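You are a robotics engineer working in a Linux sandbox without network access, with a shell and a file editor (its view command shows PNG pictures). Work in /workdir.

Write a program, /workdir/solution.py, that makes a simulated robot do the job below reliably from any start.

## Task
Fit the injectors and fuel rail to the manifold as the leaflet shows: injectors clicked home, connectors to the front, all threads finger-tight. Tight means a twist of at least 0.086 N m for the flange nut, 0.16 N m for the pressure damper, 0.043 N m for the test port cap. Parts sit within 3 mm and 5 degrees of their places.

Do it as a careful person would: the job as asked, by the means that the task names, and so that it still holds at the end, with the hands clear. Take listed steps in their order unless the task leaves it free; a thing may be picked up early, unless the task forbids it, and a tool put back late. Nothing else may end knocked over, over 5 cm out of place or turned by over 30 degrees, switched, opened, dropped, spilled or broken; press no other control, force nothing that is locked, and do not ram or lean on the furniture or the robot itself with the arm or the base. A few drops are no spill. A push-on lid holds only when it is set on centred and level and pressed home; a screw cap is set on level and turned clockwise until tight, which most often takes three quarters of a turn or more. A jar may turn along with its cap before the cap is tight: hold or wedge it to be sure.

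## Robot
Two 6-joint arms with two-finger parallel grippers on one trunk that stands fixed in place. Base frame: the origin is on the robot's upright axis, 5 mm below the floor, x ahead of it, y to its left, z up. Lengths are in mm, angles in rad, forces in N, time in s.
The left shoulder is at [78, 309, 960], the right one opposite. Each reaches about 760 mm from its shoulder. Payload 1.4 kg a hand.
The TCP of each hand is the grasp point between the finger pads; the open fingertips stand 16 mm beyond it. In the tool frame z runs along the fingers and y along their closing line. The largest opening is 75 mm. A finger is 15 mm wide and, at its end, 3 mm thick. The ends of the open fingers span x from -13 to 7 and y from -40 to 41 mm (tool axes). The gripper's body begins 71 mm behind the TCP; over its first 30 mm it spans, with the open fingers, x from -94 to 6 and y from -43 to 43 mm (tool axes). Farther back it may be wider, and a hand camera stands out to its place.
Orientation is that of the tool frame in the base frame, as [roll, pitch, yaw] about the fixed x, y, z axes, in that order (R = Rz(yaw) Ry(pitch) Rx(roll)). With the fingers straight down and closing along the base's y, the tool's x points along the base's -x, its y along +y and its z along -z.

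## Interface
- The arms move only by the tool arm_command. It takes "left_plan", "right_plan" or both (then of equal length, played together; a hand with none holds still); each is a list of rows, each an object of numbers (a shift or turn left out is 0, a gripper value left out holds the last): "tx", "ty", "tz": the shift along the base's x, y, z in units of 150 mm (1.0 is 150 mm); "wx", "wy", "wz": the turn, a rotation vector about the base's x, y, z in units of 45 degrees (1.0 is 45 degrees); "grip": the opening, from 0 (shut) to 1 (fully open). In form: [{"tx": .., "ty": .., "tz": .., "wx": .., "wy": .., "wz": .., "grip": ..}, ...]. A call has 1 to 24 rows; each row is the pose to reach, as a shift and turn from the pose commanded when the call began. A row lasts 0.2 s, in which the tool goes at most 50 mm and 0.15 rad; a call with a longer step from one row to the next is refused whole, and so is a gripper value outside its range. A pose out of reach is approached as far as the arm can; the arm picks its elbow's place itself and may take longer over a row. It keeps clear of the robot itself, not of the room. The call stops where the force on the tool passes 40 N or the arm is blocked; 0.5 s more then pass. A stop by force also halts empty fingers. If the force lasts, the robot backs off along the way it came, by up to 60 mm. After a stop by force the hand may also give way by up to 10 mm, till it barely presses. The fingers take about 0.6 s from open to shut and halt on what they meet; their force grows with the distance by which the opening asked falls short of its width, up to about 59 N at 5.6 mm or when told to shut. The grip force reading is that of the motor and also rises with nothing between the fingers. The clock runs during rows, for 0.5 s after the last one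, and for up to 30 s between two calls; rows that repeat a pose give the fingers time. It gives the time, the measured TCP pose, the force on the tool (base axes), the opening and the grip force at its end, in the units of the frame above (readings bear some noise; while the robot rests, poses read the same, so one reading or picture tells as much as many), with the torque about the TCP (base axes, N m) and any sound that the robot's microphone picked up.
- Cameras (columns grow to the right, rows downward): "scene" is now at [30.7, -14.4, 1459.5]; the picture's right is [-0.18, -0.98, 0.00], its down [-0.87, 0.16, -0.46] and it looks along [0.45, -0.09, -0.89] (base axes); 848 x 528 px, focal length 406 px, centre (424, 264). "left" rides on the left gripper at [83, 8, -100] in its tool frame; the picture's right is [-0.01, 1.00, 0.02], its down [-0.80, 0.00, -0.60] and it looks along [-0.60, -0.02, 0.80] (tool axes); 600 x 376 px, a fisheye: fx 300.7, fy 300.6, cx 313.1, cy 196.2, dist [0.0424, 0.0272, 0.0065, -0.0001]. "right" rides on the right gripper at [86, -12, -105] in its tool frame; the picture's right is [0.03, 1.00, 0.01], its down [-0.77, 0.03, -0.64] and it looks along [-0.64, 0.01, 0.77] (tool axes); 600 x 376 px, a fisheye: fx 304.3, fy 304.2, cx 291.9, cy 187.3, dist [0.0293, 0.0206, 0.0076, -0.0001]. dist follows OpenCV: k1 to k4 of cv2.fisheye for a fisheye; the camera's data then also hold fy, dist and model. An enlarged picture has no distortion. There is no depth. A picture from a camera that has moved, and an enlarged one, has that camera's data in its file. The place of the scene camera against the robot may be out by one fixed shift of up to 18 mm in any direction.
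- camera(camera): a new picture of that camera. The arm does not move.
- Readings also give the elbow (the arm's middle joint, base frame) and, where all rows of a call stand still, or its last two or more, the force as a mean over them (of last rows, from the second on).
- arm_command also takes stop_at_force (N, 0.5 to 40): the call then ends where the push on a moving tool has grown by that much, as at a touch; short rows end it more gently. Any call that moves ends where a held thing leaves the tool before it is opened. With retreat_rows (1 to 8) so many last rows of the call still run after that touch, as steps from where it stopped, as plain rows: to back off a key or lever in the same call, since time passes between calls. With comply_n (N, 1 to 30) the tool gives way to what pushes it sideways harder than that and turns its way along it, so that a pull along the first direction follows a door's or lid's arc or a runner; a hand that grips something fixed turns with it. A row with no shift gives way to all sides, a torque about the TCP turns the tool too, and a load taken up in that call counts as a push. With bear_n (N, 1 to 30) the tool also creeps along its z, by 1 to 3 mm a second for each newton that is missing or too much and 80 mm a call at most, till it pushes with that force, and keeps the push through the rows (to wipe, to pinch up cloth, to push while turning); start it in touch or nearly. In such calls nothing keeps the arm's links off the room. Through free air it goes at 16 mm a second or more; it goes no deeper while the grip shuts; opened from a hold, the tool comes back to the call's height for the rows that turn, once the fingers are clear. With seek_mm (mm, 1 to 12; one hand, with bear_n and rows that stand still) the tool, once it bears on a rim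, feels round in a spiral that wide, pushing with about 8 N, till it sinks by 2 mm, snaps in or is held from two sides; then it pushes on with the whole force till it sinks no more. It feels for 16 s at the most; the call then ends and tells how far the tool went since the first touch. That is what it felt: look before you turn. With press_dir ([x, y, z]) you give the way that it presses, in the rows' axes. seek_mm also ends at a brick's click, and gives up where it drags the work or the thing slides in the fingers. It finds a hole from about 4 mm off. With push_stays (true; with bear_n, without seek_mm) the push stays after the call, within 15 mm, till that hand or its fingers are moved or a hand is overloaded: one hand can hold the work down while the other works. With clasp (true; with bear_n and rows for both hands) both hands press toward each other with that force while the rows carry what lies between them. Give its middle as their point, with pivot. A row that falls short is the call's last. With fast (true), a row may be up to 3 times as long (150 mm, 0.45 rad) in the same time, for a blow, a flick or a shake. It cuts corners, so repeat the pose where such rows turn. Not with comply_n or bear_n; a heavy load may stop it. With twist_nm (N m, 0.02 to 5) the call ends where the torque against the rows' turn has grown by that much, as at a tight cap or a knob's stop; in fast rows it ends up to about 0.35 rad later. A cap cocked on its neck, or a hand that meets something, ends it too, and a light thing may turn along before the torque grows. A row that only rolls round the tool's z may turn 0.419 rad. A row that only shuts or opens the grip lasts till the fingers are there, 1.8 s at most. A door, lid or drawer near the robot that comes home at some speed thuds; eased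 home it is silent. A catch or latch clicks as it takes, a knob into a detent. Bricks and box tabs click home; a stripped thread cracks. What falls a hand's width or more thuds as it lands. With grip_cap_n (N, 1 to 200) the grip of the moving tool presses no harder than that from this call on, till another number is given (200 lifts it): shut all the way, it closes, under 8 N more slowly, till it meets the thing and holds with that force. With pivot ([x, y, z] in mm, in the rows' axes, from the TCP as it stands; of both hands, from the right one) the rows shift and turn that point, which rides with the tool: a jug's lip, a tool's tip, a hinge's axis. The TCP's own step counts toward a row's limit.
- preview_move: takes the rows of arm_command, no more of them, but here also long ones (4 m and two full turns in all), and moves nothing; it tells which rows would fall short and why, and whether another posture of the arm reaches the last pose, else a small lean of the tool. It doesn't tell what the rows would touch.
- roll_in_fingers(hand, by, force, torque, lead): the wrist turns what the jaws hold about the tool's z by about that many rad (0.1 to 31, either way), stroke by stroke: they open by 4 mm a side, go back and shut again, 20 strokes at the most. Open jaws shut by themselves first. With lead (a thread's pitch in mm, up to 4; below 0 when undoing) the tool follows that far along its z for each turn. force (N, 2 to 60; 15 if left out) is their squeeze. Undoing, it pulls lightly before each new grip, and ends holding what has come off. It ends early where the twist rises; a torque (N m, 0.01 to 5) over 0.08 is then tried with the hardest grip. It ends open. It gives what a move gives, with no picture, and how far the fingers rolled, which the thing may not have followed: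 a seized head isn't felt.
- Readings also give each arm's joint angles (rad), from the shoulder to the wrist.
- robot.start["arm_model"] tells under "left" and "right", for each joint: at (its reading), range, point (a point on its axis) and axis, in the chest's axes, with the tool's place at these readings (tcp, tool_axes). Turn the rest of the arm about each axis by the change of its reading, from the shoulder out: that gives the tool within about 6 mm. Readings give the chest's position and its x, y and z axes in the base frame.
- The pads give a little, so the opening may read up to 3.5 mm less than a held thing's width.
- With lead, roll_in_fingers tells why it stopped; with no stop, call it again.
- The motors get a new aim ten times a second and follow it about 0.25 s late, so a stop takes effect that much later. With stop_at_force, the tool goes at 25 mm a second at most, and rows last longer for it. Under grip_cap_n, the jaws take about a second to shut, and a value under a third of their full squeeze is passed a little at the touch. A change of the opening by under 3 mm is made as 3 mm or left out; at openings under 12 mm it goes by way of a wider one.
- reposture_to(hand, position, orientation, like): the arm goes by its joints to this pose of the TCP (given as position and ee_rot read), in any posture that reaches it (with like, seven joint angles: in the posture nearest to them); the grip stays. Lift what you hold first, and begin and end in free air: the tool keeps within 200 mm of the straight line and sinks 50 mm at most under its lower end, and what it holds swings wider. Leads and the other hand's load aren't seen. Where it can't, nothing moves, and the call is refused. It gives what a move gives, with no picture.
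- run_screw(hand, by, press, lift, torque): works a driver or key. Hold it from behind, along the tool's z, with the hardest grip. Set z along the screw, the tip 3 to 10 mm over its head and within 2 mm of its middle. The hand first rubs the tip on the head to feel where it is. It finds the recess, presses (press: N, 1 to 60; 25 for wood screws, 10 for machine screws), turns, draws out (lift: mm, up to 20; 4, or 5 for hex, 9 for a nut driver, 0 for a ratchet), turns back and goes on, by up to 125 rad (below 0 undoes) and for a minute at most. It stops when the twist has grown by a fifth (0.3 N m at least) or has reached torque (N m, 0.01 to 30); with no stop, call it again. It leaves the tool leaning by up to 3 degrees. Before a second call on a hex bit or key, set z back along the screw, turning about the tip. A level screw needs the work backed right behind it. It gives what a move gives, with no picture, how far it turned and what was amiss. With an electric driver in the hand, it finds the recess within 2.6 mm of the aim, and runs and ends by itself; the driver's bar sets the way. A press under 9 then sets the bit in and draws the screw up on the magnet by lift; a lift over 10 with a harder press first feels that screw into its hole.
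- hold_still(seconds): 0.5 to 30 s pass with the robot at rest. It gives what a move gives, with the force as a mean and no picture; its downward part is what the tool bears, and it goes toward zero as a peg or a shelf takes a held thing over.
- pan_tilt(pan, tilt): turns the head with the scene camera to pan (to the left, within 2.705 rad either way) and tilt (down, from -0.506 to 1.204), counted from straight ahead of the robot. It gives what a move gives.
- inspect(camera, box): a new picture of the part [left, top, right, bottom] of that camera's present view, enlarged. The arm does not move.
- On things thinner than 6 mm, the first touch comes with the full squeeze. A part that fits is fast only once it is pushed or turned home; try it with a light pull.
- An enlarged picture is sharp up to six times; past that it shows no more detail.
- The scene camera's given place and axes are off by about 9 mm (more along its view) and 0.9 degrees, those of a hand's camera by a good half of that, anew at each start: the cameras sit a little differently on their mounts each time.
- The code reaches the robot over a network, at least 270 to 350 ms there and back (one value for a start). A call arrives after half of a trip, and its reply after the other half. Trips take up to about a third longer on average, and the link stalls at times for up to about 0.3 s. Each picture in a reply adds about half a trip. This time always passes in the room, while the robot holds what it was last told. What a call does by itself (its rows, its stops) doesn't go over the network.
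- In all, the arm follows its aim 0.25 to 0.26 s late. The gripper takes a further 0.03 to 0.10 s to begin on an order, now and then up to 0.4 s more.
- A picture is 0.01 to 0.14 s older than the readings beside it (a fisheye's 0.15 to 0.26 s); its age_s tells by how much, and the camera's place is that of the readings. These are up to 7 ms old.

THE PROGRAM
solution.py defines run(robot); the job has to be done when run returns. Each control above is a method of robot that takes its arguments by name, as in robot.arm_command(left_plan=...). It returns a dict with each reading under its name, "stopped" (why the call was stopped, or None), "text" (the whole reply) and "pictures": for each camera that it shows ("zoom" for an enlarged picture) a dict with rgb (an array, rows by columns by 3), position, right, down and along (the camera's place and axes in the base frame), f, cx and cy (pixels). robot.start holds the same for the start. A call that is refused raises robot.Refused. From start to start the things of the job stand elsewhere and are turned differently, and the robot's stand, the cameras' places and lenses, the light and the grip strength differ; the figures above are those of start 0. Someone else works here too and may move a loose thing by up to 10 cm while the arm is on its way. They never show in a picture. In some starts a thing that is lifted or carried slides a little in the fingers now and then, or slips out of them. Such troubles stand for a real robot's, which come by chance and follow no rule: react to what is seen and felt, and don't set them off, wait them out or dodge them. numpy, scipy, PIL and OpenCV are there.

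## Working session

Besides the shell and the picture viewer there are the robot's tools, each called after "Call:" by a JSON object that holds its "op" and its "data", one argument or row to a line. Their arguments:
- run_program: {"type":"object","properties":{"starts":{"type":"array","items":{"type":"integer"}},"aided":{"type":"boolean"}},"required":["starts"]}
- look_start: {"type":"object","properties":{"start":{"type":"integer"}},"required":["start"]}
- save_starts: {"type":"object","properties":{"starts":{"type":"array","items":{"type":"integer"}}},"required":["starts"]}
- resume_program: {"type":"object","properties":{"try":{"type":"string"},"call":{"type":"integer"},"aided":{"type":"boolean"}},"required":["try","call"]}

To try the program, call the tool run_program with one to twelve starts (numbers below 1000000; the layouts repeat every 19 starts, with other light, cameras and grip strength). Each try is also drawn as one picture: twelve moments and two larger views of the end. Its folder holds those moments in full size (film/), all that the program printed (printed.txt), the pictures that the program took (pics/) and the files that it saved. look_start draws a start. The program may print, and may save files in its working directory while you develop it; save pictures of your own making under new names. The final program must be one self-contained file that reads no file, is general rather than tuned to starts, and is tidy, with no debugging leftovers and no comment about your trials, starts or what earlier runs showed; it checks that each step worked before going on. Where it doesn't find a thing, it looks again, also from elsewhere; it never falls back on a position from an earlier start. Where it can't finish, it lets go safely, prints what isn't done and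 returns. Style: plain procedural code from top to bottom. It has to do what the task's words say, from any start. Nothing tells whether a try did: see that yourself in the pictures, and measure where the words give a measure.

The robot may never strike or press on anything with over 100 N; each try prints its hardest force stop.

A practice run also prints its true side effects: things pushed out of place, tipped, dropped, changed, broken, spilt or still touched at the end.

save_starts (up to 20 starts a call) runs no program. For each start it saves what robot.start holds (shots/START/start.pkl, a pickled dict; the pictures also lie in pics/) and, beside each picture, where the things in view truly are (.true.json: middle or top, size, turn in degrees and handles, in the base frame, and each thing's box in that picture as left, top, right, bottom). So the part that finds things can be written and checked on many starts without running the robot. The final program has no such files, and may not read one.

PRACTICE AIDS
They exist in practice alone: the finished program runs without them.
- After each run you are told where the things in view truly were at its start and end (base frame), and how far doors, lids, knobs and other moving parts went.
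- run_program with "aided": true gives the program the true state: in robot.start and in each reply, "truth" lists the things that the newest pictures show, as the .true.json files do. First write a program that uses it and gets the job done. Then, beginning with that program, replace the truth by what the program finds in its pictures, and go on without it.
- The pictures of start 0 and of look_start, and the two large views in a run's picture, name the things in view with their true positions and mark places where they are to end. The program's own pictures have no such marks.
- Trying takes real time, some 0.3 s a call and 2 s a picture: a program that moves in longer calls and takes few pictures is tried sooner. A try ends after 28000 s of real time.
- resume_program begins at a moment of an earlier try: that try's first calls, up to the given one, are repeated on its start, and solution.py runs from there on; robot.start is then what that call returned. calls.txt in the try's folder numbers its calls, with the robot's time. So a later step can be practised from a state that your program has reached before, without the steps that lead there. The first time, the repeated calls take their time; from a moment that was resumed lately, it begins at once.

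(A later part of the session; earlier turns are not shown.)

```bash
cd /workdir && cat src/40_arm.py src/50_move.py
```

```text
# ---------------------------------------------------------------- the arms and their calibration

JOINT_RANGE = np.array([[-2.583, 3.019], [-1.536, 2.059], [0.035, 3.054], [-1.536, 1.536], [0.035, 3.107], [-2.059, 2.059]])
MID_JOINTS = np.array([0, 0.7, 1.2, 1.2, 1.57, 0])
FOREARM = np.hypot(60, 245)
PLAY = 0.14 * DEG  # how far the arm trails the motor of its first joint, either way

# The state that the pictures teach: the bench's pose in the base frame, the scene camera's mount, and for each arm its joints'
# offsets, slopes and sag, a drift of the tool that is forgotten as the arm moves on, and its camera's and its own mount.
BLOCK = {'left': slice(10, 46), 'right': slice(46, 82)}
DRIFT = np.r_[0.6, 0.6, 0.6, 0.13 * DEG, 0.13 * DEG, 0.13 * DEG]
ARM_MEAN = np.r_[np.zeros(12), np.array([0, 0.7, 1.8, 2.8, 2.5, 0]) * DEG / 1000, np.zeros(18)]
ARM_SPREAD = np.r_[np.array([1, 1, 1, 2.5, 2, 2]) * DEG, np.ones(6) * 0.3 * DEG, np.array([0, 0.7, 1, 2, 2, 2]) * DEG / 1000,
                   DRIFT, 5, 5, 9, np.ones(3) * 0.4 * DEG, 7, 5, 5, np.ones(3) * 0.2 * DEG]
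STATE_SPREAD = np.r_[40, 40, 25, 5 * DEG, 7, 7, 12, np.ones(3) * 0.7 * DEG, ARM_SPREAD, ARM_SPREAD]


def shoulder(hand):
    return np.array([60, 300 * SIDE[hand], 960.0])


def forward(hand, q):
    """The tool's frame in the base frame, and the lever of the hand's weight about each joint."""
    s = SIDE[hand]
    links = [(rz(-s * q[0]), (0, 0, -s), (20, 0, 0)), (ry(q[1]), (0, 1, 0), (0, 0, 264)), (ry(q[2]), (0, 1, 0), (-60, 0, 245)),
             (ry(q[3]), (0, 1, 0), (0, 0, 73.6)), (rx(s * (np.pi / 2 - q[4])), (-s, 0, 0), (0, 0, 0)), (rz(-s * q[5]), (0, 0, -s), (44, 0, 166.7))]
    p, R, points, axes = shoulder(hand), np.eye(3), [], []
    for turn, axis, link in links:
        points.append(p)
        axes.append(R @ axis)
        R = R @ turn
        p = p + R @ link
    return frame(p, R), -np.cross(axes, p + R @ [-30, 0, -80] - points)[:, 2]


def inverse(hand, T):
    """The joint angles for tool frames in the base frame; not numbers where they are out of reach."""
    s = SIDE[hand]
    x, y, z = np.moveaxis(apply(T, (-44, 0, -166.7)) - shoulder(hand), -1, 0)
    swing = np.arctan2(y, x)
    ahead, left = (np.cos(a)[..., None] * T[..., 0, :3] + np.sin(a)[..., None] * T[..., 1, :3] for a in (swing, swing + np.pi / 2))
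    pitch = np.arctan2(ahead[..., 2], T[..., 2, 2]) % (2 * np.pi)
    out, up = np.hypot(x, y) - 20 - 73.6 * np.sin(pitch), z - 73.6 * np.cos(pitch)
    bend = (out ** 2 + up ** 2 - 264 ** 2 - FOREARM ** 2) / (2 * 264 * FOREARM)
    bend = np.where(abs(bend) > 1, np.nan, bend)
    lift = np.arctan2(out, up) - np.arctan2(FOREARM * np.sqrt(1 - bend ** 2), 264 + FOREARM * bend)
    elbow = np.arccos(bend) + np.arctan2(60, 245)
    return np.stack([-s * swing, lift, elbow, pitch - lift - elbow, np.pi / 2 + s * np.arcsin(np.clip(left[..., 2], -1, 1)),
                     -s * np.arctan2(left[..., 0], left[..., 1])], -1)


def joints(hand):
    """The joint readings, the first of them as finely as the pose tells it."""
    q = np.delete(np.array(W.reading[hand + '_joint angles'], float), 2)
    wrist = apply(read_pose(hand), (-44, 0, -166.7)) - shoulder(hand)
    return np.r_[q[0] + wrap(-SIDE[hand] * heading(wrist) - q[0], np.pi), q[1:]]


def read_pose(hand):
    return frame(W.reading[hand + '_position'], Rotation.from_euler('xyz', W.reading[hand + '_ee_rot']).as_matrix())


def opening(hand):
    return W.reading[hand + '_gripper_width']


def bench(x=None):
    x = W.x if x is None else x
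    return frame(x[:3], rz(x[3]))


def footing(hand, x):
    """The base frame as an arm has it, in the bench frame."""
    return inv(bench(x)) @ twist(x[BLOCK[hand]][30:], shoulder(hand))


def joint_errors(hand, q, x):
    offset, slope, sag = x[BLOCK[hand]].reshape(6, 6)[:3]
    return offset + slope * (q - MID_JOINTS) + sag * forward(hand, q)[1]


def tool_at(hand, q, x):
    """Where the tool truly is at the joint readings q, under the state x."""
    return footing(hand, x) @ forward(hand, q + joint_errors(hand, q, x))[0] @ twist(x[BLOCK[hand]][18:24])


def tool(hand, x=None):
    """Where the tool truly is now; the pose reads finer than the joints do."""
    q = joints(hand)
    return tool_at(hand, q + np.eye(6)[0] * W.slack[hand], W.x if x is None else x) @ inv(forward(hand, q)[0]) @ read_pose(hand)


def joints_for(hand, T):
    """The joint readings at which the tool is truly at T."""
    q = inverse(hand, inv(footing(hand, W.x)) @ T @ twist(-W.x[BLOCK[hand]][18:24]))
    if np.isnan(q).any():
        raise Trouble('a pose is out of reach')
    return q - joint_errors(hand, q - W.x[BLOCK[hand]][:6], W.x)


def mount(hand, x=None):
    return W.mounts[hand] @ twist((W.x if x is None else x)[BLOCK[hand]][24:30])


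def eye(camera, x=None):
    x = W.x if x is None else x
    return inv(bench(x)) @ W.head @ twist(x[4:10]) if camera == 'scene' else tool(camera, x) @ mount(camera, x)


def stated_pose(pic):
    return frame(pic['position'], Rotation.from_matrix(np.c_[pic['right'], pic['down'], pic['along']]).as_matrix())


def command(name, **arguments):
    """Calls the robot, keeps its readings and forgets as much of each tool's drift as its move calls for."""
    before = {hand: joints(hand) for hand in SIDE}
    force = {hand: np.array(W.reading[hand + '_ft_force']) for hand in SIDE}
    W.reading = {**W.reading, **getattr(W.robot, name)(**arguments)}
    for hand in SIDE:
        W.slack[hand] = np.clip(W.slack[hand] - joints(hand)[0] + before[hand][0], -PLAY, PLAY)
        if hand + '_plan' in arguments or arguments.get('hand') == hand:
            far = np.exp(-norm(joints(hand) - before[hand]) / 0.8)
            load = norm(W.reading[hand + '_ft_force'] - force[hand])
            kept = 0.75 * far
            drift = np.arange(len(W.x))[BLOCK[hand]][18:24]
            W.x[drift] *= far
            W.P[drift] *= kept
            W.P[:, drift] *= kept
            W.P[drift, drift] += (1 - kept ** 2 + (load / 6) ** 2) * DRIFT ** 2
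    return W.reading


def snap(camera, point=None, span=0):
    """A picture, enlarged to span mm around point if one is given."""
    if point is None:
        pic = command('camera', camera=camera)['pictures'][camera]
    else:
        lens, T = W.lenses[camera], eye(camera)
        size = np.array(lens['rgb'].shape[1::-1])
        half = np.clip(lens['f'] * span / norm(point - T[:3, 3]), 60, size[1]) / 2 * np.array([size[0] / size[1] if camera == 'scene' else 1, 1])
        middle = np.clip(project({**lens, 'T': T}, point)[0], half, size - half)
        pic = command('inspect', camera=camera, box=[int(v) for v in np.r_[middle - half, middle + half]])['pictures']['zoom']
    if camera in SIDE:  # a joint may have crept since the last move
        T = stated_pose(pic) @ inv(W.mounts[camera])
        W.reading[camera + '_position'], W.reading[camera + '_ee_rot'] = T[:3, 3], Rotation.from_matrix(T[:3, :3]).as_euler('xyz')
    return {**pic, 'T': eye(camera)}


def learn(where, shape, pic, pivot, blockers, least=0.3):
    """Updates the state from a picture of a shape; where(x) is the camera's pose in the shape's frame under the state x."""
    seen_from = where(W.x)
    steps = np.diag(STATE_SPREAD * 1e-4 + 1e-12)
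    J = np.array([untwist(seen_from @ inv(where(W.x + step)), pivot) / step.sum() for step in steps]).T
    S = J @ W.P @ J.T + loose(0.1, 0.02) ** 2
    fit = search(shape, np.eye(4), [{**pic, 'T': seen_from}], np.linalg.cholesky(S), pivot, blockers)
    good = fit.quality > least and fit.count > 60 and norm(fit.x) < 7
    DEBUG('learn', fit, pivot, good)
    if good:
        gain = W.P @ J.T @ inv(S)
        for _ in range(3):
            W.x = W.x + gain @ untwist(fit.T @ where(W.x) @ inv(seen_from), pivot)
        W.P = W.P - gain @ (S - fit.spread) @ gain.T
    return good


def own_hand(hand):
    """The solids of a hand, which hide things from its camera."""
    solids = finger_shape(opening(hand) - 1)['solids'] + finger_shape(opening(hand) + 2)['solids'] + [PALM]
    return moved({'edges': np.zeros((0, 4, 3)), 'solids': solids}, tool(hand))['solids']


# ---------------------------------------------------------------- room to move

# Upright prisms with round corners: middle x and y, half lengths of the inner rectangle, radius of the corners, top.
FIXED = np.array([(39, 0, 70, 195, 0, 14), (20, 0, 38, 172, 0, 25), (97, 0, 5, 161, 0, 73), (18.7, 245, 90, 18.3, 0, 23.5), (-106, -10, 17, 80, 0, 42)]
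                 + [row for y in BOSSES for row in [(0, y, 0, 0, 15, BOSS_TOP), (68, y, 24, 0, 18, 67), (45, y, 0, 0, 18, 55)]]
                 + [row for x, y in STUDS for row in [(x, y, 0, 0, 10.5, POST_TOP), (x, y, 0, 0, 4, STUD_TOP)]])
# Upright posts that cover a part: a point of the part, a radius, and how far the top is over that point.
POSTS = {kind: [(0, 0, height / 2, radius, height / 2)] for kind, (radius, height) in SIZES.items()}
POSTS['injector'] = [(0, 0, 8, 8, 5), (0, 0, 26, 10.6, 10.6), (0, 0, 42, 10.6, 10.6), (0, 0, 56, 7, 7), (0, 0, 66, 7, 7), (18, 0, 45, 9, 8)]
POSTS['rail'] = ([(0, y, 24.5, 12, 10) for y in range(-150, 151, 12)] + [(x, y, 31, 13, 3) for x in (22, 38) for y in (-88, 88)]
                 + [(0, -136, 40, 7, 6.5), (0, 130, 40, 4, 6), (0, 168, 24.5, 8, 8), (0, 182, 24.5, 7, 5)])


def obstacles(without=()):
    rows = []
    for part in W.parts:
        if part.T is not None and not any(part is other for other in without):
            for *point, radius, over in POSTS[part.kind]:
                x, y, z = apply(part.T, point)
                if part.T[2, 2] < 0.9 and part.kind != 'injector':
                    radius, over = np.hypot(radius, over), radius
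                rows.append((x, y, 0, 0, radius, z + over))
    return np.r_[FIXED, np.reshape(rows, (-1, 6))]


def hand_points(width):
    """Points on a hand, in the tool's frame, each with the room that it is to be given."""
    points = []
    for z in [16, 12, 8, 3, -3, -10, -18, -26, -35, -45, -55]:
        back, outer = np.interp(z, [-55, -30, -12, 16], [-80, -46, -30, -5]), np.interp(z, [-55, -12, 16], [24, 6.6, 2])
        for x in np.linspace(back, 7, 3 + int((16 - z) / 9)):
            points += [(x, s * (width / 2 + y), z, max(0, 5 - z) / 15) for s in (-1, 1) for y in (0, outer)]
    points += [(x, y, -68, 6) for x in np.linspace(-94, 6, 8) for y in np.linspace(-1, 1, 9) * max(43, width / 2 + 25)]
    points += [(x, y, z, 6) for x in (-94, 6) for y in np.linspace(-50, 50, 6) for z in (-85, -105)]
    points += [(x, y, z, 6) for x in (64, 84, 106) for y in (-30, -10, 10, 30) for z in (-84, -104, -126)]
    points += [(x, y, z, 8) for x in (-84, -4, 35) for y in (-30, 0, 30) for z in (-120, -150, -185)]
    return np.array(points)


def clearance(points, T, things):
    """How much more room than they need the points have, when carried by each of the frames T."""
    P = apply(T, points[:, :3])
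    x, y, z = np.moveaxis(P, -1, 0).reshape(3, -1)
    based = apply(bench(), P).reshape(-1, 3)
    room = np.minimum(np.minimum(z, 30), np.maximum(np.maximum(based[:, 0] - 160, based[:, 2] - 900), abs(based[:, 1]) - 470))
    for mx, my, hx, hy, radius, top in things:
        i = np.flatnonzero((z < top + 30) & (abs(x - mx) < hx + radius + 30) & (abs(y - my) < hy + radius + 30))
        aside, above = np.hypot(np.maximum(abs(x[i] - mx) - hx, 0), np.maximum(abs(y[i] - my) - hy, 0)) - radius, z[i] - top
        room[i] = np.minimum(room[i], np.where((aside > 0) & (above > 0), np.hypot(aside, above), np.maximum(aside, above)))
    return (room.reshape(P.shape[:-1]) - points[:, 3]).min(-1)


def strain(hand, T):
    """How awkward each of the poses T is for an arm: 0 is easy, infinite is out of reach."""
    q = inverse(hand, inv(footing(hand, W.x)) @ T) - joint_errors(hand, MID_JOINTS, W.x)
    spare = np.minimum(q - JOINT_RANGE[:, 0], JOINT_RANGE[:, 1] - q) - [0.1, 0.1, 0.45, 0.06, 0.3, 0.06]
    cost = (np.maximum(0, 1 - spare / 0.4) ** 2).sum(-1) + 0.3 * (q[..., 4] - np.pi / 2) ** 2
    return np.where(np.all(spare > 0, axis=-1), cost, np.inf)


# ---------------------------------------------------------------- moving

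def row(step, width=None):
    values = dict(zip(['tx', 'ty', 'tz', 'wx', 'wy', 'wz'], map(float, np.r_[step[:3] / 150, step[3:] / (np.pi / 4)])))
    return values if width is None else {**values, 'grip': float(np.clip(width / 75, 0, 1))}


def follow(hand, path, width=None, **options):
    """Takes a hand through a list of joint readings."""
    poses = [read_pose(hand)] + [forward(hand, q)[0] for q in path]
    for k in range(0, len(path), 20):
        rows = [row(gap(poses[k], T), width) for T in poses[k + 1:k + 21]]
        if command('arm_command', **{hand + '_plan': rows}, **options)['stopped']:
            return False
    return True


def nudge(hand, step, rows=1, width=None, **options):
    """Shifts and turns a hand by a step given in the bench's axes."""
    step = np.kron(np.eye(2), bench()[:3, :3]) @ np.r_[step, np.zeros(6 - len(step))]
    rows = max(rows, int(np.ceil(norm(step[:3]) / 45)), int(np.ceil(norm(step[3:]) / 0.14)))
    return command('arm_command', **{hand + '_plan': [row(step * k / rows, width) for k in range(1, rows + 1)]}, **options)


def glide(hand, T, within=2.0, width=None, speed=25, **options):
    """Takes a hand straight to T, and goes after what it falls short by. Tells whether nothing stopped it."""
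    for attempt in range(4):
        q, short = joints_for(hand, T), gap(tool(hand), T)
        if attempt and max(norm(short[:3]), 100 * norm(short[3:]) - 1) < within:
            break
        swing = q[0] - W.slack[hand] - joints(hand)[0]
        q[0] += np.sign(swing) * PLAY if abs(swing) > PLAY / 3 else -W.slack[hand]
        step = gap(read_pose(hand), forward(hand, q)[0])
        rows = int(np.clip(np.ceil(max(norm(step[:3]) / speed, norm(step[3:]) / 0.12)), 1, 24))
        if command('arm_command', **{hand + '_plan': [row(step * k / rows, width) for k in range(1, rows + 1)]}, **options)['stopped']:
            return False
    return True


def between(hand, q0, q1):
    """Joint readings from q0 to q1, a row's way apart."""
    count = 1
    while True:
        path = [q0 + (q1 - q0) * k / count for k in range(count + 1)]
        poses = [forward(hand, q)[0] for q in path]
        steps = np.array([gap(a, b) for a, b in zip(poses, poses[1:])])
        longest = max(norm(steps[:, :3], axis=1).max() / 42, norm(steps[:, 3:], axis=1).max() / 0.135)
        if longest <= 1:
            return path[1:]
        count = int(np.ceil(count * longest))


def lifted(hand, T, height):
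    """Joint readings for T raised to that height, drawn toward the shoulder as far as needed, or None."""
    inward = unit((apply(inv(bench()), shoulder(hand)) - T[:3, 3]) * [1, 1, 0])
    for back in range(0, 80, 10):
        higher = frame(UP * max(0, height - T[2, 3]) + inward * back) @ T
        if strain(hand, higher) < np.inf:
            return joints_for(hand, higher)
    return None


def carried_points(hand, width):
    points = hand_points(width)
    if W.held[hand]:
        corners = apply(W.held[hand].in_hand, SHAPES[W.held[hand].kind]['edges'][::9, 0])
        points = np.r_[points, np.c_[corners, np.zeros(len(corners))]]
    return points


def travel(hand, goal, width=None):
    """Takes a hand to the frame or joint readings goal, as high over the things in its way as needed."""
    q0, q1 = joints(hand), goal if goal.ndim == 1 else joints_for(hand, goal)
    points, things = carried_points(hand, max(opening(hand), width or 0)), obstacles()
    ends = [tool_at(hand, q, W.x) for q in (q0, q1)]
    spare = [clearance(points, T, things) for T in ends]
    for height in [0, 90, 130, 170, 210, 250, 290]:
        stops = [q0] + [q if T[2, 3] >= height else lifted(hand, T, height) for q, T in zip((q0, q1), ends)] + [q1]
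        if any(q is None for q in stops):
            continue
        legs = [(a, b) for a, b in zip(stops, stops[1:]) if a is not b]
        poses = np.array([tool_at(hand, a + (b - a) * s, W.x) for a, b in legs for s in np.linspace(0, 1, 3 * len(between(hand, a, b)) + 1)])
        needed = np.min([room - 1 + norm(poses[:, :3, 3] - end[:3, 3], axis=1) / 8 for room, end in zip(spare, ends)], axis=0)
        if np.all(clearance(points, poses, things) >= np.minimum(needed, 14)):
            path = sum([between(hand, a, b) + [b] for a, b in legs], [])[:-1]
            if not follow(hand, path, width):
                raise Trouble('the arm was stopped on its way')
            return
    raise Trouble('no free way for the arm')


def park(hand):
    """Folds an arm away, out to its side."""
    q = inverse(hand, frame((130, 550 * SIDE[hand], 1030), rz(1.3 * SIDE[hand]) @ DOWN))
    if norm(joints(hand) - q) > 0.1:
        travel(hand, q)


def set_jaws(hand, width, force=200):
    return command('arm_command', **{hand + '_plan': [row(np.zeros(6), width)]}, grip_cap_n=force)


DOWN = np.diag([-1.0, 1, -1])
PAD = np.array([0, 0, 12.0])  # the point between the fingertips that a part is held at


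def pointing(azimuth, tilt):
    """The tool's axes with the fingers closing level, and leaning out toward azimuth by tilt."""
    return rz(azimuth) @ ry(-tilt) @ DOWN
```

```bash
cd /workdir && cat src/60_see.py src/70_plan.py dev/dbg.py dev/sk.py dev/x2.py
```

```text
# ---------------------------------------------------------------- looking

def placed(parts):
    return [moved(SHAPES[part.kind], part.T) for part in parts if part.T is not None]


def blockers(hand, without=None):
    """All that hides things from a hand's camera, but for the manifold and the part without."""
    solids = own_hand(hand) + sum([shape['solids'] for shape in placed(part for part in W.parts if part is not without)], [])
    if W.held[hand] and W.held[hand] is not without:
        solids += moved(SHAPES[W.held[hand].kind], tool(hand) @ W.held[hand].in_hand)['solids']
    return solids


def take_bearings(hand, pivot):
    """Learns from a picture of the manifold where the hand is."""
    return learn(lambda x: eye(hand, x), MANIFOLD, snap(hand), pivot, blockers(hand))


def calibrate(hand):
    """Learns how the camera sits from its own fingers, and the joints' errors from views of the manifold."""
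    for width in (20, 45, 75):
        set_jaws(hand, width)
        pic = snap(hand, tool(hand)[:3, 3], 60 + width)
        learn(lambda x: mount(hand, x), finger_shape(opening(hand)), pic, np.zeros(3), [PALM])
    random, views = np.random.default_rng(1), []
    for _ in range(1500):
        R = pointing(random.uniform(-np.pi, np.pi), random.uniform(-10, 45) * DEG)
        T = frame((random.uniform(-160, 120), random.uniform(-260, 260), random.uniform(200, 240)), R)
        seen = apply(inv(T @ mount(hand)), [(x, y, 40) for x in (0, 90) for y in BOSSES])
        share = np.mean((abs(seen[:, 0]) < seen[:, 2]) & (abs(seen[:, 1]) < 0.6 * seen[:, 2]) & (seen[:, 2] < 420))
        if share > 0.6 and strain(hand, T) < 1 and clearance(hand_points(75), T, obstacles()) > 18:
            views.append(joints_for(hand, T))
    if not views:
        return False
    done = [np.median(views, axis=0)]
    for k in range(5):
        distance = np.min([norm(views - q, axis=1) for q in done], axis=0)
        done.append(views[distance.argmax() if k else distance.argmin()])
        travel(hand, done[-1])
        take_bearings(hand, np.array([40, 0, 40.0]))
    park(hand)
    return True


def locate(hand, part, pics, spread):
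    """Fits a part that rests somewhere. Tells whether it is there."""
    middle = apply(part.T, (0, 0, SIZES[part.kind][1] / 2))
    pics = [{**pic, 'T': eye(hand)} for pic in pics]
    fit = search(SHAPES[part.kind], part.T, pics, spread, middle, blockers(hand, part) + MANIFOLD['solids'])
    DEBUG('locate', fit, part, pics)
    if fit.quality > 0.35 and fit.count > 25:
        part.T = fit.T
        return True
    return False


def locate_in_hand(hand, pics, spread):
    """Fits the part that a hand holds. Tells whether it is as expected."""
    part = W.held[hand]
    T = tool(hand)
    pics = [{**pic, 'T': eye(hand)} for pic in pics]
    shape = SHAPES[part.kind]
    if part.kind == 'seal':
        across = part.in_hand[1, :3]
        shape = moved(shape, frame(R=np.eye(3) - np.outer(across, across) * (1 - min(1, (opening(hand) + 0.3) / 21.9))))
    fit = search(shape, T @ part.in_hand, pics, np.kron(np.eye(2), T[:3, :3]) @ spread, apply(T, PAD), blockers(hand, part) + MANIFOLD['solids'])
    DEBUG('held', fit, part, pics, shape)
    if fit.quality > 0.3 and fit.count > 25:
        part.in_hand = inv(T) @ fit.T
        return True
    return False


# ---------------------------------------------------------------- choosing a grip

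AZIMUTHS = np.arange(24) * 15 * DEG
TILTS = np.array([0, 10, 20, 30, 40]) * DEG
# How each kind is held: the fingertips' height over its foot, the opening to come with, and the grip's force.
GRIPS = {'seal': (5, 34, 7), 'injector': (55.5, 27, 200), 'spacer': (12, 31, 30), 'nut': (3, 29, 30), 'cap': (5, 27, 15), 'damper': (17, 52, 40)}


def backed(T, by):
    return T @ frame((0, 0, -by))


def grip_frame(kind, T, azimuth, tilt):
    """The tool's frame for holding a part that rests at T."""
    R = pointing(azimuth, tilt)
    height = GRIPS[kind][0] + 4 * np.cos(tilt) + max(7 * np.sin(tilt), -5 * np.sin(tilt))
    return frame(apply(T, UP * height) - R @ PAD, R)


def grip_cost(hand, T, points, things, lift):
    """The cost of a grip at T that the hand comes to along its fingers and lifts straight up from."""
    cost = strain(hand, T)
    if cost < np.inf:
        cost = max(cost, strain(hand, backed(T, 40)), strain(hand, raised(T, lift)))
    for by in (0, 15, 40):
        if cost < np.inf:
            room = clearance(points, backed(T, by), things)
            cost += max(0, 1 - room / 5) / 2 if room > 0 else np.inf
    return cost


def grip_costs(part, T, lift):
    """The costs of holding a part at T, by hand, tilt and azimuth."""
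    points, things = hand_points(GRIPS[part.kind][1]), obstacles([part])
    return np.array([[[grip_cost(hand, grip_frame(part.kind, T, azimuth, tilt), points, things, lift) + tilt ** 2
                       for azimuth in AZIMUTHS] for tilt in TILTS] for hand in SIDE])


def best_carry(source, target, turn=None):
    """The cheapest grip that suits both ends; turn is how far the part has to be turned on the way, if that matters."""
    if turn is None:
        total = source[..., :, None] + target[..., None, :]
    else:
        k = int(np.round(turn / AZIMUTHS[1]))
        total = source[..., :, None] + target[..., None, :] + np.where(np.roll(np.eye(len(AZIMUTHS)), k, 1), 0, np.inf)
    hand, tilt, start, end = np.unravel_index(total.argmin(), total.shape)
    return SimpleNamespace(cost=total.min(), hand=list(SIDE)[hand], tilt=TILTS[tilt], start=AZIMUTHS[start], end=AZIMUTHS[end])


# ---------------------------------------------------------------- development only
import pickle, time, os
np.set_printoptions(precision=2, suppress=True, linewidth=200)
D = SimpleNamespace(seen={}, n=0, calls=0, pics=[], t0=time.time())
VERBOSE = False
def deg(x): return np.r_[x[:3], np.degrees(x[3:])]
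def overlay(name, pic, shape, solids=()):
    im = np.ascontiguousarray(np.clip(pic['rgb'][:, :, ::-1] * 1.4, 0, 255).astype(np.uint8))
    P = outline(shape, pic, solids, 5)[0]
    if len(P):
        for u, v in project(pic, P): im[int(round(v)), int(round(u))] = (0, 255, 0)
    D.n += 1
    cv2.imwrite(f'o{D.n:03d}_{name}.jpg', im, [cv2.IMWRITE_JPEG_QUALITY, 92])
def DEBUG(what, fit, *a):
    if what == 'learn':
        if norm(fit.x) > 4.5 or not a[1] and fit.count > 60 or VERBOSE: print(f'  [{D.calls}] learn q={fit.quality:.2f} n={fit.count} |x|={norm(fit.x):.1f}', deg(untwist(fit.T, a[0])), 'sd', np.sqrt(np.diag(fit.spread))[:3], '' if a[1] else 'REJECTED')
    elif what == 'locate':
        overlay('locate_' + a[0].kind, a[1][-1], moved(SHAPES[a[0].kind], fit.T))
        print(f'  [{D.calls}] locate {a[0].kind} o{D.n} q={fit.quality:.2f} n={fit.count}', deg(gap(a[0].T, fit.T)), fit.T[:3, 3])
    elif what == 'held':
        hand = [h for h in SIDE if W.held[h] is a[0]][0]
        overlay('held_' + a[0].kind, a[1][-1], moved(a[2], fit.T))
        print(f'  [{D.calls}] held {a[0].kind} o{D.n} q={fit.quality:.2f} n={fit.count}', deg(gap(a[0].in_hand, inv(tool(hand)) @ fit.T)), 'sd', np.sqrt(np.diag(fit.spread))[:3])
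def say(*a): print(f'[{D.calls}]', *a)
class Counting:
    def __init__(self, robot): self.robot, self.start = robot, robot.start
    def __getattr__(self, name):
        def call(**k):
            D.calls += 1
            r = getattr(self.robot, name)(**k)
            if 'truth' in r:
                D.truth = r['truth']
                for t in D.truth: D.seen[t['name'], tuple(np.round(t['centre']))] = t
            if r.get('stopped'): say('stopped:', r['stopped'])
            extra = [l for l in r['text'].split('\n') if not l.startswith(('time', 'left', 'right', 'chest', 'head', 'truth', 'pictures', 'stopped'))]
            extra = [l for l in extra if l.strip()]
            if extra and name not in ('camera', 'inspect'): say('  text:', ' | '.join(extra)[:400])
            return r
        return call
def checkpoint(name):
    state = {k: v for k, v in vars(W).items() if k != 'robot'}
    pickle.dump((state, D.calls, D.n), open(f'ck_{name}.pkl', 'wb')); say('CHECKPOINT', name, 'real', round(time.time() - D.t0))
def restore(robot, path):
    state, D.calls, D.n = pickle.load(open(path, 'rb'))
    W.slack = {'left': 0, 'right': 0}; vars(W).update(state); W.robot = Counting(robot)
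def tell(hand, label=''):
    r = W.reading; T = tool(hand)
    say(label, 'pad', apply(T, PAD), 'F', bench()[:3, :3].T @ r[hand + '_ft_force'], 'tq', np.array(r[hand + '_ft_torque']), 'w', opening(hand), 'g', r[hand + '_grip_force'],
        *(['part', (T @ W.held[hand].in_hand)[:3, 3], 'axis', np.degrees((T @ W.held[hand].in_hand)[:2, 2])] if W.held[hand] else []))
KINDS = {'injector seal': 'seal', 'rail spacer': 'spacer', 'flange nut': 'nut', 'test port cap': 'cap', 'pressure damper': 'damper', 'orange injector': 'injector', 'fuel rail': 'rail'}
def true_bench(truth):
    rail = [t for t in truth if t['name'] == 'fuel rail'][0]
    A = rz(np.radians(rail['yaw'] + 90)); O = np.array(rail['centre'], float); O[2] = rail['foot_top_z'][0] - 5
    return frame(O + A @ [86.6, -5.2, 0], A)
def true_parts(truth, M):
    parts = []
    for t in truth:
        if t['name'] in KINDS:
            kind = KINDS[t['name']]; p = apply(inv(M), t['centre']); yaw = np.radians(t['yaw']) - heading(M[:3, 0])
            T = frame((*p[:2], 0), rz(yaw + (np.pi / 6 if kind == 'nut' else 0)))
            if kind == 'rail': T = frame(RAIL_STAND)
            if kind == 'injector':
                R = rz(yaw - np.pi / 2); T = frame(np.r_[p[:2], 4.5] - R @ [8, 0, 0], R)
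            parts.append(SimpleNamespace(kind=kind, T=T, in_hand=None, home=False))
    return parts
def begin_aided(robot):
    W.robot, W.reading = Counting(robot), robot.start
    W.lenses = robot.start['pictures']; W.head = stated_pose(W.lenses['scene'])
    W.mounts = {hand: inv(read_pose(hand)) @ stated_pose(W.lenses[hand]) for hand in SIDE}
    W.held = {hand: None for hand in SIDE}; W.slack = {'left': 0, 'right': 0}
    M = D.M = true_bench(robot.start['truth'])
    W.x = np.r_[M[:3, 3], heading(M[:3, 0]), np.zeros(6), ARM_MEAN, ARM_MEAN]; W.P = np.diag(STATE_SPREAD ** 2)
    W.parts = true_parts(robot.start['truth'], M)
    for hand in SIDE: park(hand)
    learn(lambda x: eye('scene', x), MANIFOLD, snap('scene', np.array([10, 30, 30.]), 340), np.array([40, 0, 40.]), [])
    snap('scene')
    W.parts = true_parts(D.truth, M)
    for hand in SIDE: calibrate(hand)
    if VERBOSE: show_state(M)
def show_state(M=None):
    sd = np.sqrt(np.diag(W.P))
    say('bench', W.x[:3], np.degrees(W.x[3]), 'sd', sd[:3], *(['true', M[:3, 3], np.degrees(heading(M[:3, 0]))] if M is not None else []))
    for hand in SIDE:
        b = W.x[BLOCK[hand]].reshape(6, 6)
        say(hand, 'off', np.degrees(b[0]), 'slope', np.degrees(b[1]), 'sag', np.degrees(b[2]) * 1000, 'mount', deg(b[4]), 'foot', deg(b[5]))




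def spin(kind): return {'injector': 12, 'nut': 20, 'damper': 20}.get(kind, 0.01)
def middle_of(part, T=None): return apply(part.T if T is None else T, (0, 0, SIZES[part.kind][1] / 2))
def pick(hand, part, a, tilt, lift=30, lean=0.4):
    low, width, force = GRIPS[part.kind]
    travel(hand, backed(grip_frame(part.kind, part.T, a, tilt), 40), width)
    mid = middle_of(part)
    pics = [snap(hand), snap(hand, mid, 50 + SIZES[part.kind][1])]
    take_bearings(hand, pics[:1], mid)
    yaw = heading(part.T[:3, 0])
    assert locate(hand, part, pics[1:], loose([5, 5, 2], [lean, lean, spin(part.kind)]))
    if part.kind in ('injector', 'nut'): a += heading(part.T[:3, 0]) - yaw
    T = grip_frame(part.kind, part.T, a, tilt)
    glide(hand, backed(T, 10), 4); glide(hand, T, 1); say('grasp err', deg(gap(tool(hand), T)))
    assert locate(hand, part, [snap(hand, mid, 40 + SIZES[part.kind][1])], loose(2, [1, 1, spin(part.kind) / 4]))
    set_jaws(hand, 0, force); tell(hand, 'shut')
    part.in_hand = inv(tool(hand)) @ part.T
    R = Rotation.from_rotvec([np.arcsin(-part.in_hand[1, 2]) * np.sign(-part.in_hand[2, 2]), 0, 0]).as_matrix()
    part.in_hand = frame(PAD - R @ PAD, R) @ part.in_hand
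    part.in_hand[1, 3] = 0; part.T = None; W.held[hand] = part
    nudge(hand, UP * lift, 3); tell(hand, 'up')
def in_hand_spread(hand, kind, mm, degrees):
    ray = unit(PAD - mount(hand)[:3, 3]); S = loose([mm, .4, mm], degrees)
    if kind == 'seal': S[:3, :3] = (np.eye(3) - 0.9 * np.outer(ray, ray)) @ S[:3, :3]
    return S
def hover(hand, goal, a, tilt, height, keyed=False):
    part = W.held[hand]
    travel(hand, raised(goal @ inv(part.in_hand) if keyed else grip_frame(part.kind, goal, a, tilt), height + 10))
    for k in range(4):
        pics = [snap(hand)] + ([snap(hand, middle_of(part, tool(hand) @ part.in_hand), 45 + SIZES[part.kind][1])] if k < 2 else [])
        take_bearings(hand, pics[:1], goal[:3, 3])
        if k < 2: assert locate_in_hand(hand, pics[-1:], in_hand_spread(hand, part.kind, 1, [.7, 2, spin(part.kind) / 4]))
        now = tool(hand) @ part.in_hand
        want = raised(goal, height) if keyed else frame(goal[:3, 3] + UP * height, Rotation.from_rotvec(np.cross(now[:3, 2], UP)).as_matrix() @ now[:3, :3])
        e = gap(now, want); say('hover err', deg(e))
        if k == 3 or k and norm(e[:2]) < 0.8 and norm(e[3:]) < 1 * DEG: break
        glide(hand, want @ inv(part.in_hand), 0.7)
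    tell(hand, 'hover')
def bear(hand, force, rows=6, **k):
    return command('arm_command', **{hand + '_plan': [row(np.zeros(6))] * rows}, bear_n=force, press_dir=[0, 0, -1], **k)
def let_go(hand, goal):
    part = W.held[hand]
    part.T = tool(hand) @ part.in_hand; part.T[:3, 3] = goal[:3, 3]; W.held[hand] = None
    set_jaws(hand, GRIPS[part.kind][1]); tell(hand, 'open')
    return part
def check(hand, part, lean=5):
    mid = middle_of(part)
    pics = [snap(hand), snap(hand, mid, 50 + SIZES[part.kind][1])]; take_bearings(hand, pics, mid); ok = locate(hand, part, pics[1:], loose([1.5, 1.5, 3], [lean, lean, spin(part.kind) / 2]))
    say('CHECK', part.kind, ok, part.T[:3, 3], 'tilt', np.degrees(part.T[:2, 2]), 'yaw', round(np.degrees(heading(part.T[:3, 0])), 1)); return ok
def kind(k): return [p for p in W.parts if p.kind == k and not p.home]
def choose(k, goal, lift, keyed=False):
    opts = []
    for part in kind(k):
        turn = wrap(heading(goal[:3, 0]) - heading(part.T[:3, 0])) if keyed else None
        c = best_carry(grip_costs(part, part.T, 30), grip_costs(part, goal, lift), turn)
        if keyed: c.start = c.end - turn
        opts.append((c.cost, part, c))
    _, part, c = min(opts, key=lambda o: o[0]); say('plan', k, part.T[:3, 3], '->', goal[:3, 3], c.hand, 'cost', round(c.cost, 2), np.degrees([c.tilt, c.start, c.end]))
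    for h in SIDE:
        if h != c.hand: park(h)
    return part, c
def run(robot):
    restore(robot, '/workdir/runs/016_start4/ck_seals.pkl')
    for y in (-132, -44, 44, 132):
        goal = frame((0, y, 40.3), rz(np.pi))
        try:
            part, c = choose('injector', goal, 35, True); assert c.cost < np.inf
            goals = [goal]
        except AssertionError:
            goals = [frame((0, 44, 41.3), rz(2.2)), goal]
        for g in goals:
            part, c = choose('injector', g, 35, True); hand = c.hand
            pick(hand, part, c.start, c.tilt, 35, 1.5)
            hover(hand, g, c.end, c.tilt, 23, True)
            bear(hand, 6, seek_mm=3); tell(hand, 'seek')
            if g is goal:
                for f in (16, 22, 28):
                    r = bear(hand, f); tell(hand, f'bear {f}')
                    if 'snap' in r['text']: print(r.keys()); break
                bear(hand, 1); tell(hand, 'unload')
            let_go(hand, g)
            glide(hand, raised(grip_frame('injector', g, c.end, c.tilt), 22), 5); assert check(hand, part, 2)
        part.home = True
    checkpoint('injectors')
    for x, y in STUDS:
        goal = frame((x, y, POST_TOP))
        part, c = choose('spacer', goal, 50); hand = c.hand
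        pick(hand, part, c.start, c.tilt)
        hover(hand, goal, c.end, c.tilt, 45)
        bear(hand, 6, seek_mm=3); tell(hand, 'seek')
        let_go(hand, goal)
        glide(hand, raised(grip_frame('spacer', goal, c.end, c.tilt), 22), 5); assert check(hand, part, 2)
        part.home = True
    checkpoint('spacers')
```

```bash
cd /workdir && ls pics runs start0/pics && cat mk.sh dev/x4.py dev/t.py dev/lib.py dev/mont.py && cat shots/0/pics/000_scene.true.json | head -c 2500
```

```text
pics:
m0.png
m1.png
m2.png
v.png
w.png

runs:
001_start0
004_start0
005_start0
005_start3
006_start10
006_start2
007_start3
008_start3
009_start3
010_start4
011_start4
012_start4
013_start4
014_start4
015_start4
016_start4
017_start4
018_start4
019_start4
020_start0
020_start1
021_start1
021_start2
021_start3
021_start4
021_start5
021_start6
021_start7
021_start8
021_start9
022_start10
022_start11
022_start12
022_start13
022_start14
022_start15
022_start16
022_start17
022_start18

start0/pics:
000_left.json
000_left.png
000_right.json
000_right.png
000_scene.json
000_scene.png
#!/bin/bash
# development build: src + debugging helpers + the given experiment files
cd /workdir && cat src/[1-8]*.py dev/dbg.py "$@" > solution.py && python -m py_compile solution.py && wc -l solution.py
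def run(robot):
    begin_aided(robot); out = []

    def keep(cam, pic): out.append({**{k: v for k, v in pic.items() if k not in ('rgb', 'tones')}, 'cam': cam, 'jpg': cv2.imencode('.png', pic['rgb'])[1], 'blockers': own_hand(cam) if cam != 'scene' else []})
    keep('scene', snap('scene'))
    for x in (-80, 190):
        for y in (-400, -135, 135, 400): keep('scene', snap('scene', np.array([x, y, 10.]), 270))
    rnd = np.random.default_rng(0)
    for zone in [(150, -110), (150, 110), (0, -370), (170, -370), (0, 370), (170, 370)]:
        if abs(zone[1]) > 200 and len(true_parts(list(D.seen.values()), D.M)) >= 15: break
        P = np.array([(zone[0] + dx, zone[1] + dy, 5.) for dx in (-25, 0, 50) for dy in (-100, 0, 100)]); best = []
        for hand in SIDE:
            Ts = np.array([frame((rnd.uniform(-100, 160), zone[1] + rnd.uniform(-250, 250), rnd.uniform(220, 330)), pointing(rnd.uniform(-np.pi, np.pi), rnd.uniform(-20, 30) * DEG)) for _ in range(1500)])
            Ts = Ts[strain(hand, Ts) < 1.2]
            if len(Ts): Ts = Ts[clearance(hand_points(75), Ts, np.r_[obstacles(), [(400, 0, 170, 260, 0, 270)]]) > 18]
            for T in Ts:
                C = T @ mount(hand); seen = apply(inv(C), P)
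                ok = (abs(seen[:, 0]) < 0.9 * seen[:, 2]) & (seen[:, 1] < 0.1 * seen[:, 2]) & (seen[:, 1] > -0.6 * seen[:, 2]) & ~hidden(P, C[:3, 3], MANIFOLD['solids'])
                best.append((ok.sum() - norm(seen, axis=1).mean() / 300, hand, T))
        if not best: continue
        score, hand, T = max(best, key=lambda b: b[0])
        travel(hand, T); take_bearings(hand, np.array([*zone, 0.]))
        keep(hand, snap(hand)); keep(hand, snap(hand, np.array([*zone, 0.]), 250)); park(hand)
    W.parts = true_parts(list(D.seen.values()), D.M)
    pickle.dump(dict(pics=out, truth=list(D.seen.values()), M=D.M), open('survey.pkl', 'wb'))
    checkpoint('cal'); say(len(W.parts))
exec(open('/workdir/dev/lib.py').read())
AZ=np.arange(36)*10*DEG; TI=np.array([0,5,10,15,20,25,30,35,40,45,48])*DEG
V={'seal':[(5,34),(5,29)],'spacer':[(12,31),(17,26)],'nut':[(3,29),(3,22)],'cap':[(5,27),(8,21)],'damper':[(17,52),(24,46)]}
for n in range(19):
    restore(SimpleNamespace(start=None),f'data/cal{n}.pkl'); out=''
    for part in W.parts:
        if part.kind not in V: continue
        best=(-99,)
        for low,w in V[part.kind]:
            GRIPS[part.kind]=(low,w,0)
            Ts=np.array([grip_frame(part.kind,part.T,a,t) for t in TI for a in AZ]); things=obstacles([part])
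            ok=np.minimum(strain('left',Ts),strain('right',Ts))<np.inf
            if not ok.any(): continue
            Ts=Ts[ok]; room=np.min([clearance(hand_points(w),backed(Ts,b),things) for b in (0,15,40)],axis=0)
            i=room.argmax(); best=max(best,(room[i],(room>0).sum(),np.degrees(TI[np.flatnonzero(ok)[i]//36])))
        d=[norm((apply(bench(),part.T[:3,3])-shoulder(h))[:2]) for h in SIDE]
        if best[0]<1 or best[1]<4: out+=f' {part.kind}({part.T[0,3]:.0f},{part.T[1,3]:.0f}) d={d[0]:.0f}/{d[1]:.0f} room={best[0]:.1f} {best[1:] and (int(best[1]),int(best[2]))};'
    print(n,out)
import glob,json
for f in sorted(glob.glob('/workdir/src/[1-8]*.py'))+['/workdir/dev/dbg.py']: exec(compile(open(f).read(),f,'exec'))
import sys; sys.path.insert(0,'/workdir/dev')
from mont import mont
def loadpic(path):
    c=json.load(open(path[:-4]+'.json')); c['rgb']=cv2.imread(path)[:,:,::-1].copy(); c['T']=stated_pose(c); return c
def drawn(pic,shape,solids=(),gain=1.4,spacing=5,im=None,col=(0,255,0)):
    if im is None: im=np.ascontiguousarray(np.clip(pic['rgb'][:,:,::-1]*float(gain),0,255).astype(np.uint8))
    P=outline(shape,pic,solids,spacing)[0]
    if len(P):
        for u,v in project(pic,P): im[int(round(v)),int(round(u))]=col
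    return im
import sys,cv2,numpy as np
def mont(files,out,cols,w,h=None,gain=1.0,label=True):
    ims=[cv2.imread(f) if isinstance(f,str) else f for f in files]
    h=h or int(max(i.shape[0]*w/i.shape[1] for i in ims))
    W=np.zeros((h*((len(ims)+cols-1)//cols),w*cols,3),np.uint8)
    for k,i in enumerate(ims):
        s=min(w/i.shape[1],h/i.shape[0]); i=cv2.resize(i,None,fx=s,fy=s,interpolation=cv2.INTER_AREA)[:h,:w]
        i=np.clip(i.astype(float)*gain,0,255).astype(np.uint8)
        if label and isinstance(files[k],str): cv2.putText(i,files[k].split('/')[-1][:-4],(3,12),0,.42,(0,255,255),1)
        W[k//cols*h:k//cols*h+i.shape[0],k%cols*w:k%cols*w+i.shape[1]]=i
    cv2.imwrite(out,W)
if __name__=='__main__':
    mont(sys.argv[4:],'/workdir/pics/v.png',int(sys.argv[1]),int(sys.argv[2]),gain=float(sys.argv[3]))
{"time_s": 0.0, "things": [{"name": "injector seal", "centre": [549.0, -347.0, 751.0], "size": [22.0, 22.0, 12.0], "yaw": -7.0, "tilt": 0, "foot_top_z": [745.0, 757.0], "box": [527, 180, 538, 191]}, {"name": "injector seal", "centre": [390.0, -427.0, 751.0], "size": [22.0, 22.0, 12.0], "yaw": 133.0, "tilt": 0, "foot_top_z": [745.0, 757.0], "box": [588, 234, 601, 246]}, {"name": "injector seal", "centre": [348.0, 160.0, 751.0], "size": [22.0, 22.0, 12.0], "yaw": -17.0, "tilt": 0, "foot_top_z": [745.0, 757.0], "box": [300, 305, 313, 318]}, {"name": "injector seal", "centre": [418.0, 372.0, 751.0], "size": [22.0, 22.0, 12.0], "yaw": -152.0, "tilt": 0, "foot_top_z": [745.0, 757.0], "box": [186, 291, 201, 304]}, {"name": "fuel rail", "centre": [432.0, -40.0, 774.0], "size": [347.0, 61.0, 47.0], "yaw": -86.0, "tilt": 0, "foot_top_z": [750.0, 797.0], "box": [316, 222, 493, 282]}, {"name": "rail spacer", "centre": [597.0, -385.0, 758.0], "size": [19.0, 19.0, 25.0],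 "yaw": 137.0, "tilt": 0, "foot_top_z": [745.0, 770.0], "box": [537, 158, 548, 171]}, {"name": "orange injector", "centre": [449.0, 209.0, 787.0], "size": [21.0, 37.0, 74.0], "yaw": -156.0, "tilt": 0, "foot_top_z": [750.0, 824.0], "box": [260, 246, 285, 267]}, {"name": "orange injector", "centre": [497.0, 212.0, 787.0], "size": [21.0, 37.0, 74.0], "yaw": -168.0, "tilt": 0, "foot_top_z": [750.0, 824.0], "box": [259, 226, 283, 247]}, {"name": "orange injector", "centre": [540.0, 214.0, 787.0], "size": [21.0, 37.0, 74.0], "yaw": -150.0, "tilt": 0, "foot_top_z": [750.0, 824.0], "box": [258, 206, 281, 228]}, {"name": "orange injector", "centre": [588.0, 218.0, 787.0], "size": [21.0, 37.0, 74.0], "yaw": -164.0, "tilt": 0, "foot_top_z": [750.0, 824.0], "box": [256, 188, 279, 210]}, {"name": "flange nut", "centre": [486.0, 303.0, 751.0], "size": [17.0, 17.0, 10.0], "yaw": -73.0, "tilt": 0, "foot_top_z": [745.0, 756.0], "box": [227, 258, 237, 266]}, {"name": "flange nut", "centre": [560.0, -289.0, 751.0], "size": [17.0, 17.0, 10.0], "yaw": 144.0, "tilt": 0, "foot_top_z": [745.0, 756.0], "box": [501, 182, 509, 190]}, {"name": "pressure damper", "centre": [678.0, -424.0, 764.0], "size": [39.0, 39.0, 38.0], "yaw": -84.0, "tilt": 0, "foot_top_z": [745.0, 783.0], "box": [540, 124, 557, 144]}, {"name": "test port cap", "centre": [569.0, 342.0, 753.0], "size": [15.0, 15.0, 16.0], "yaw": 171.0, "tilt": 0, "foot_top_z": [745.0, 761.0], "box": [208, 225, 218, 235]}]}
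```

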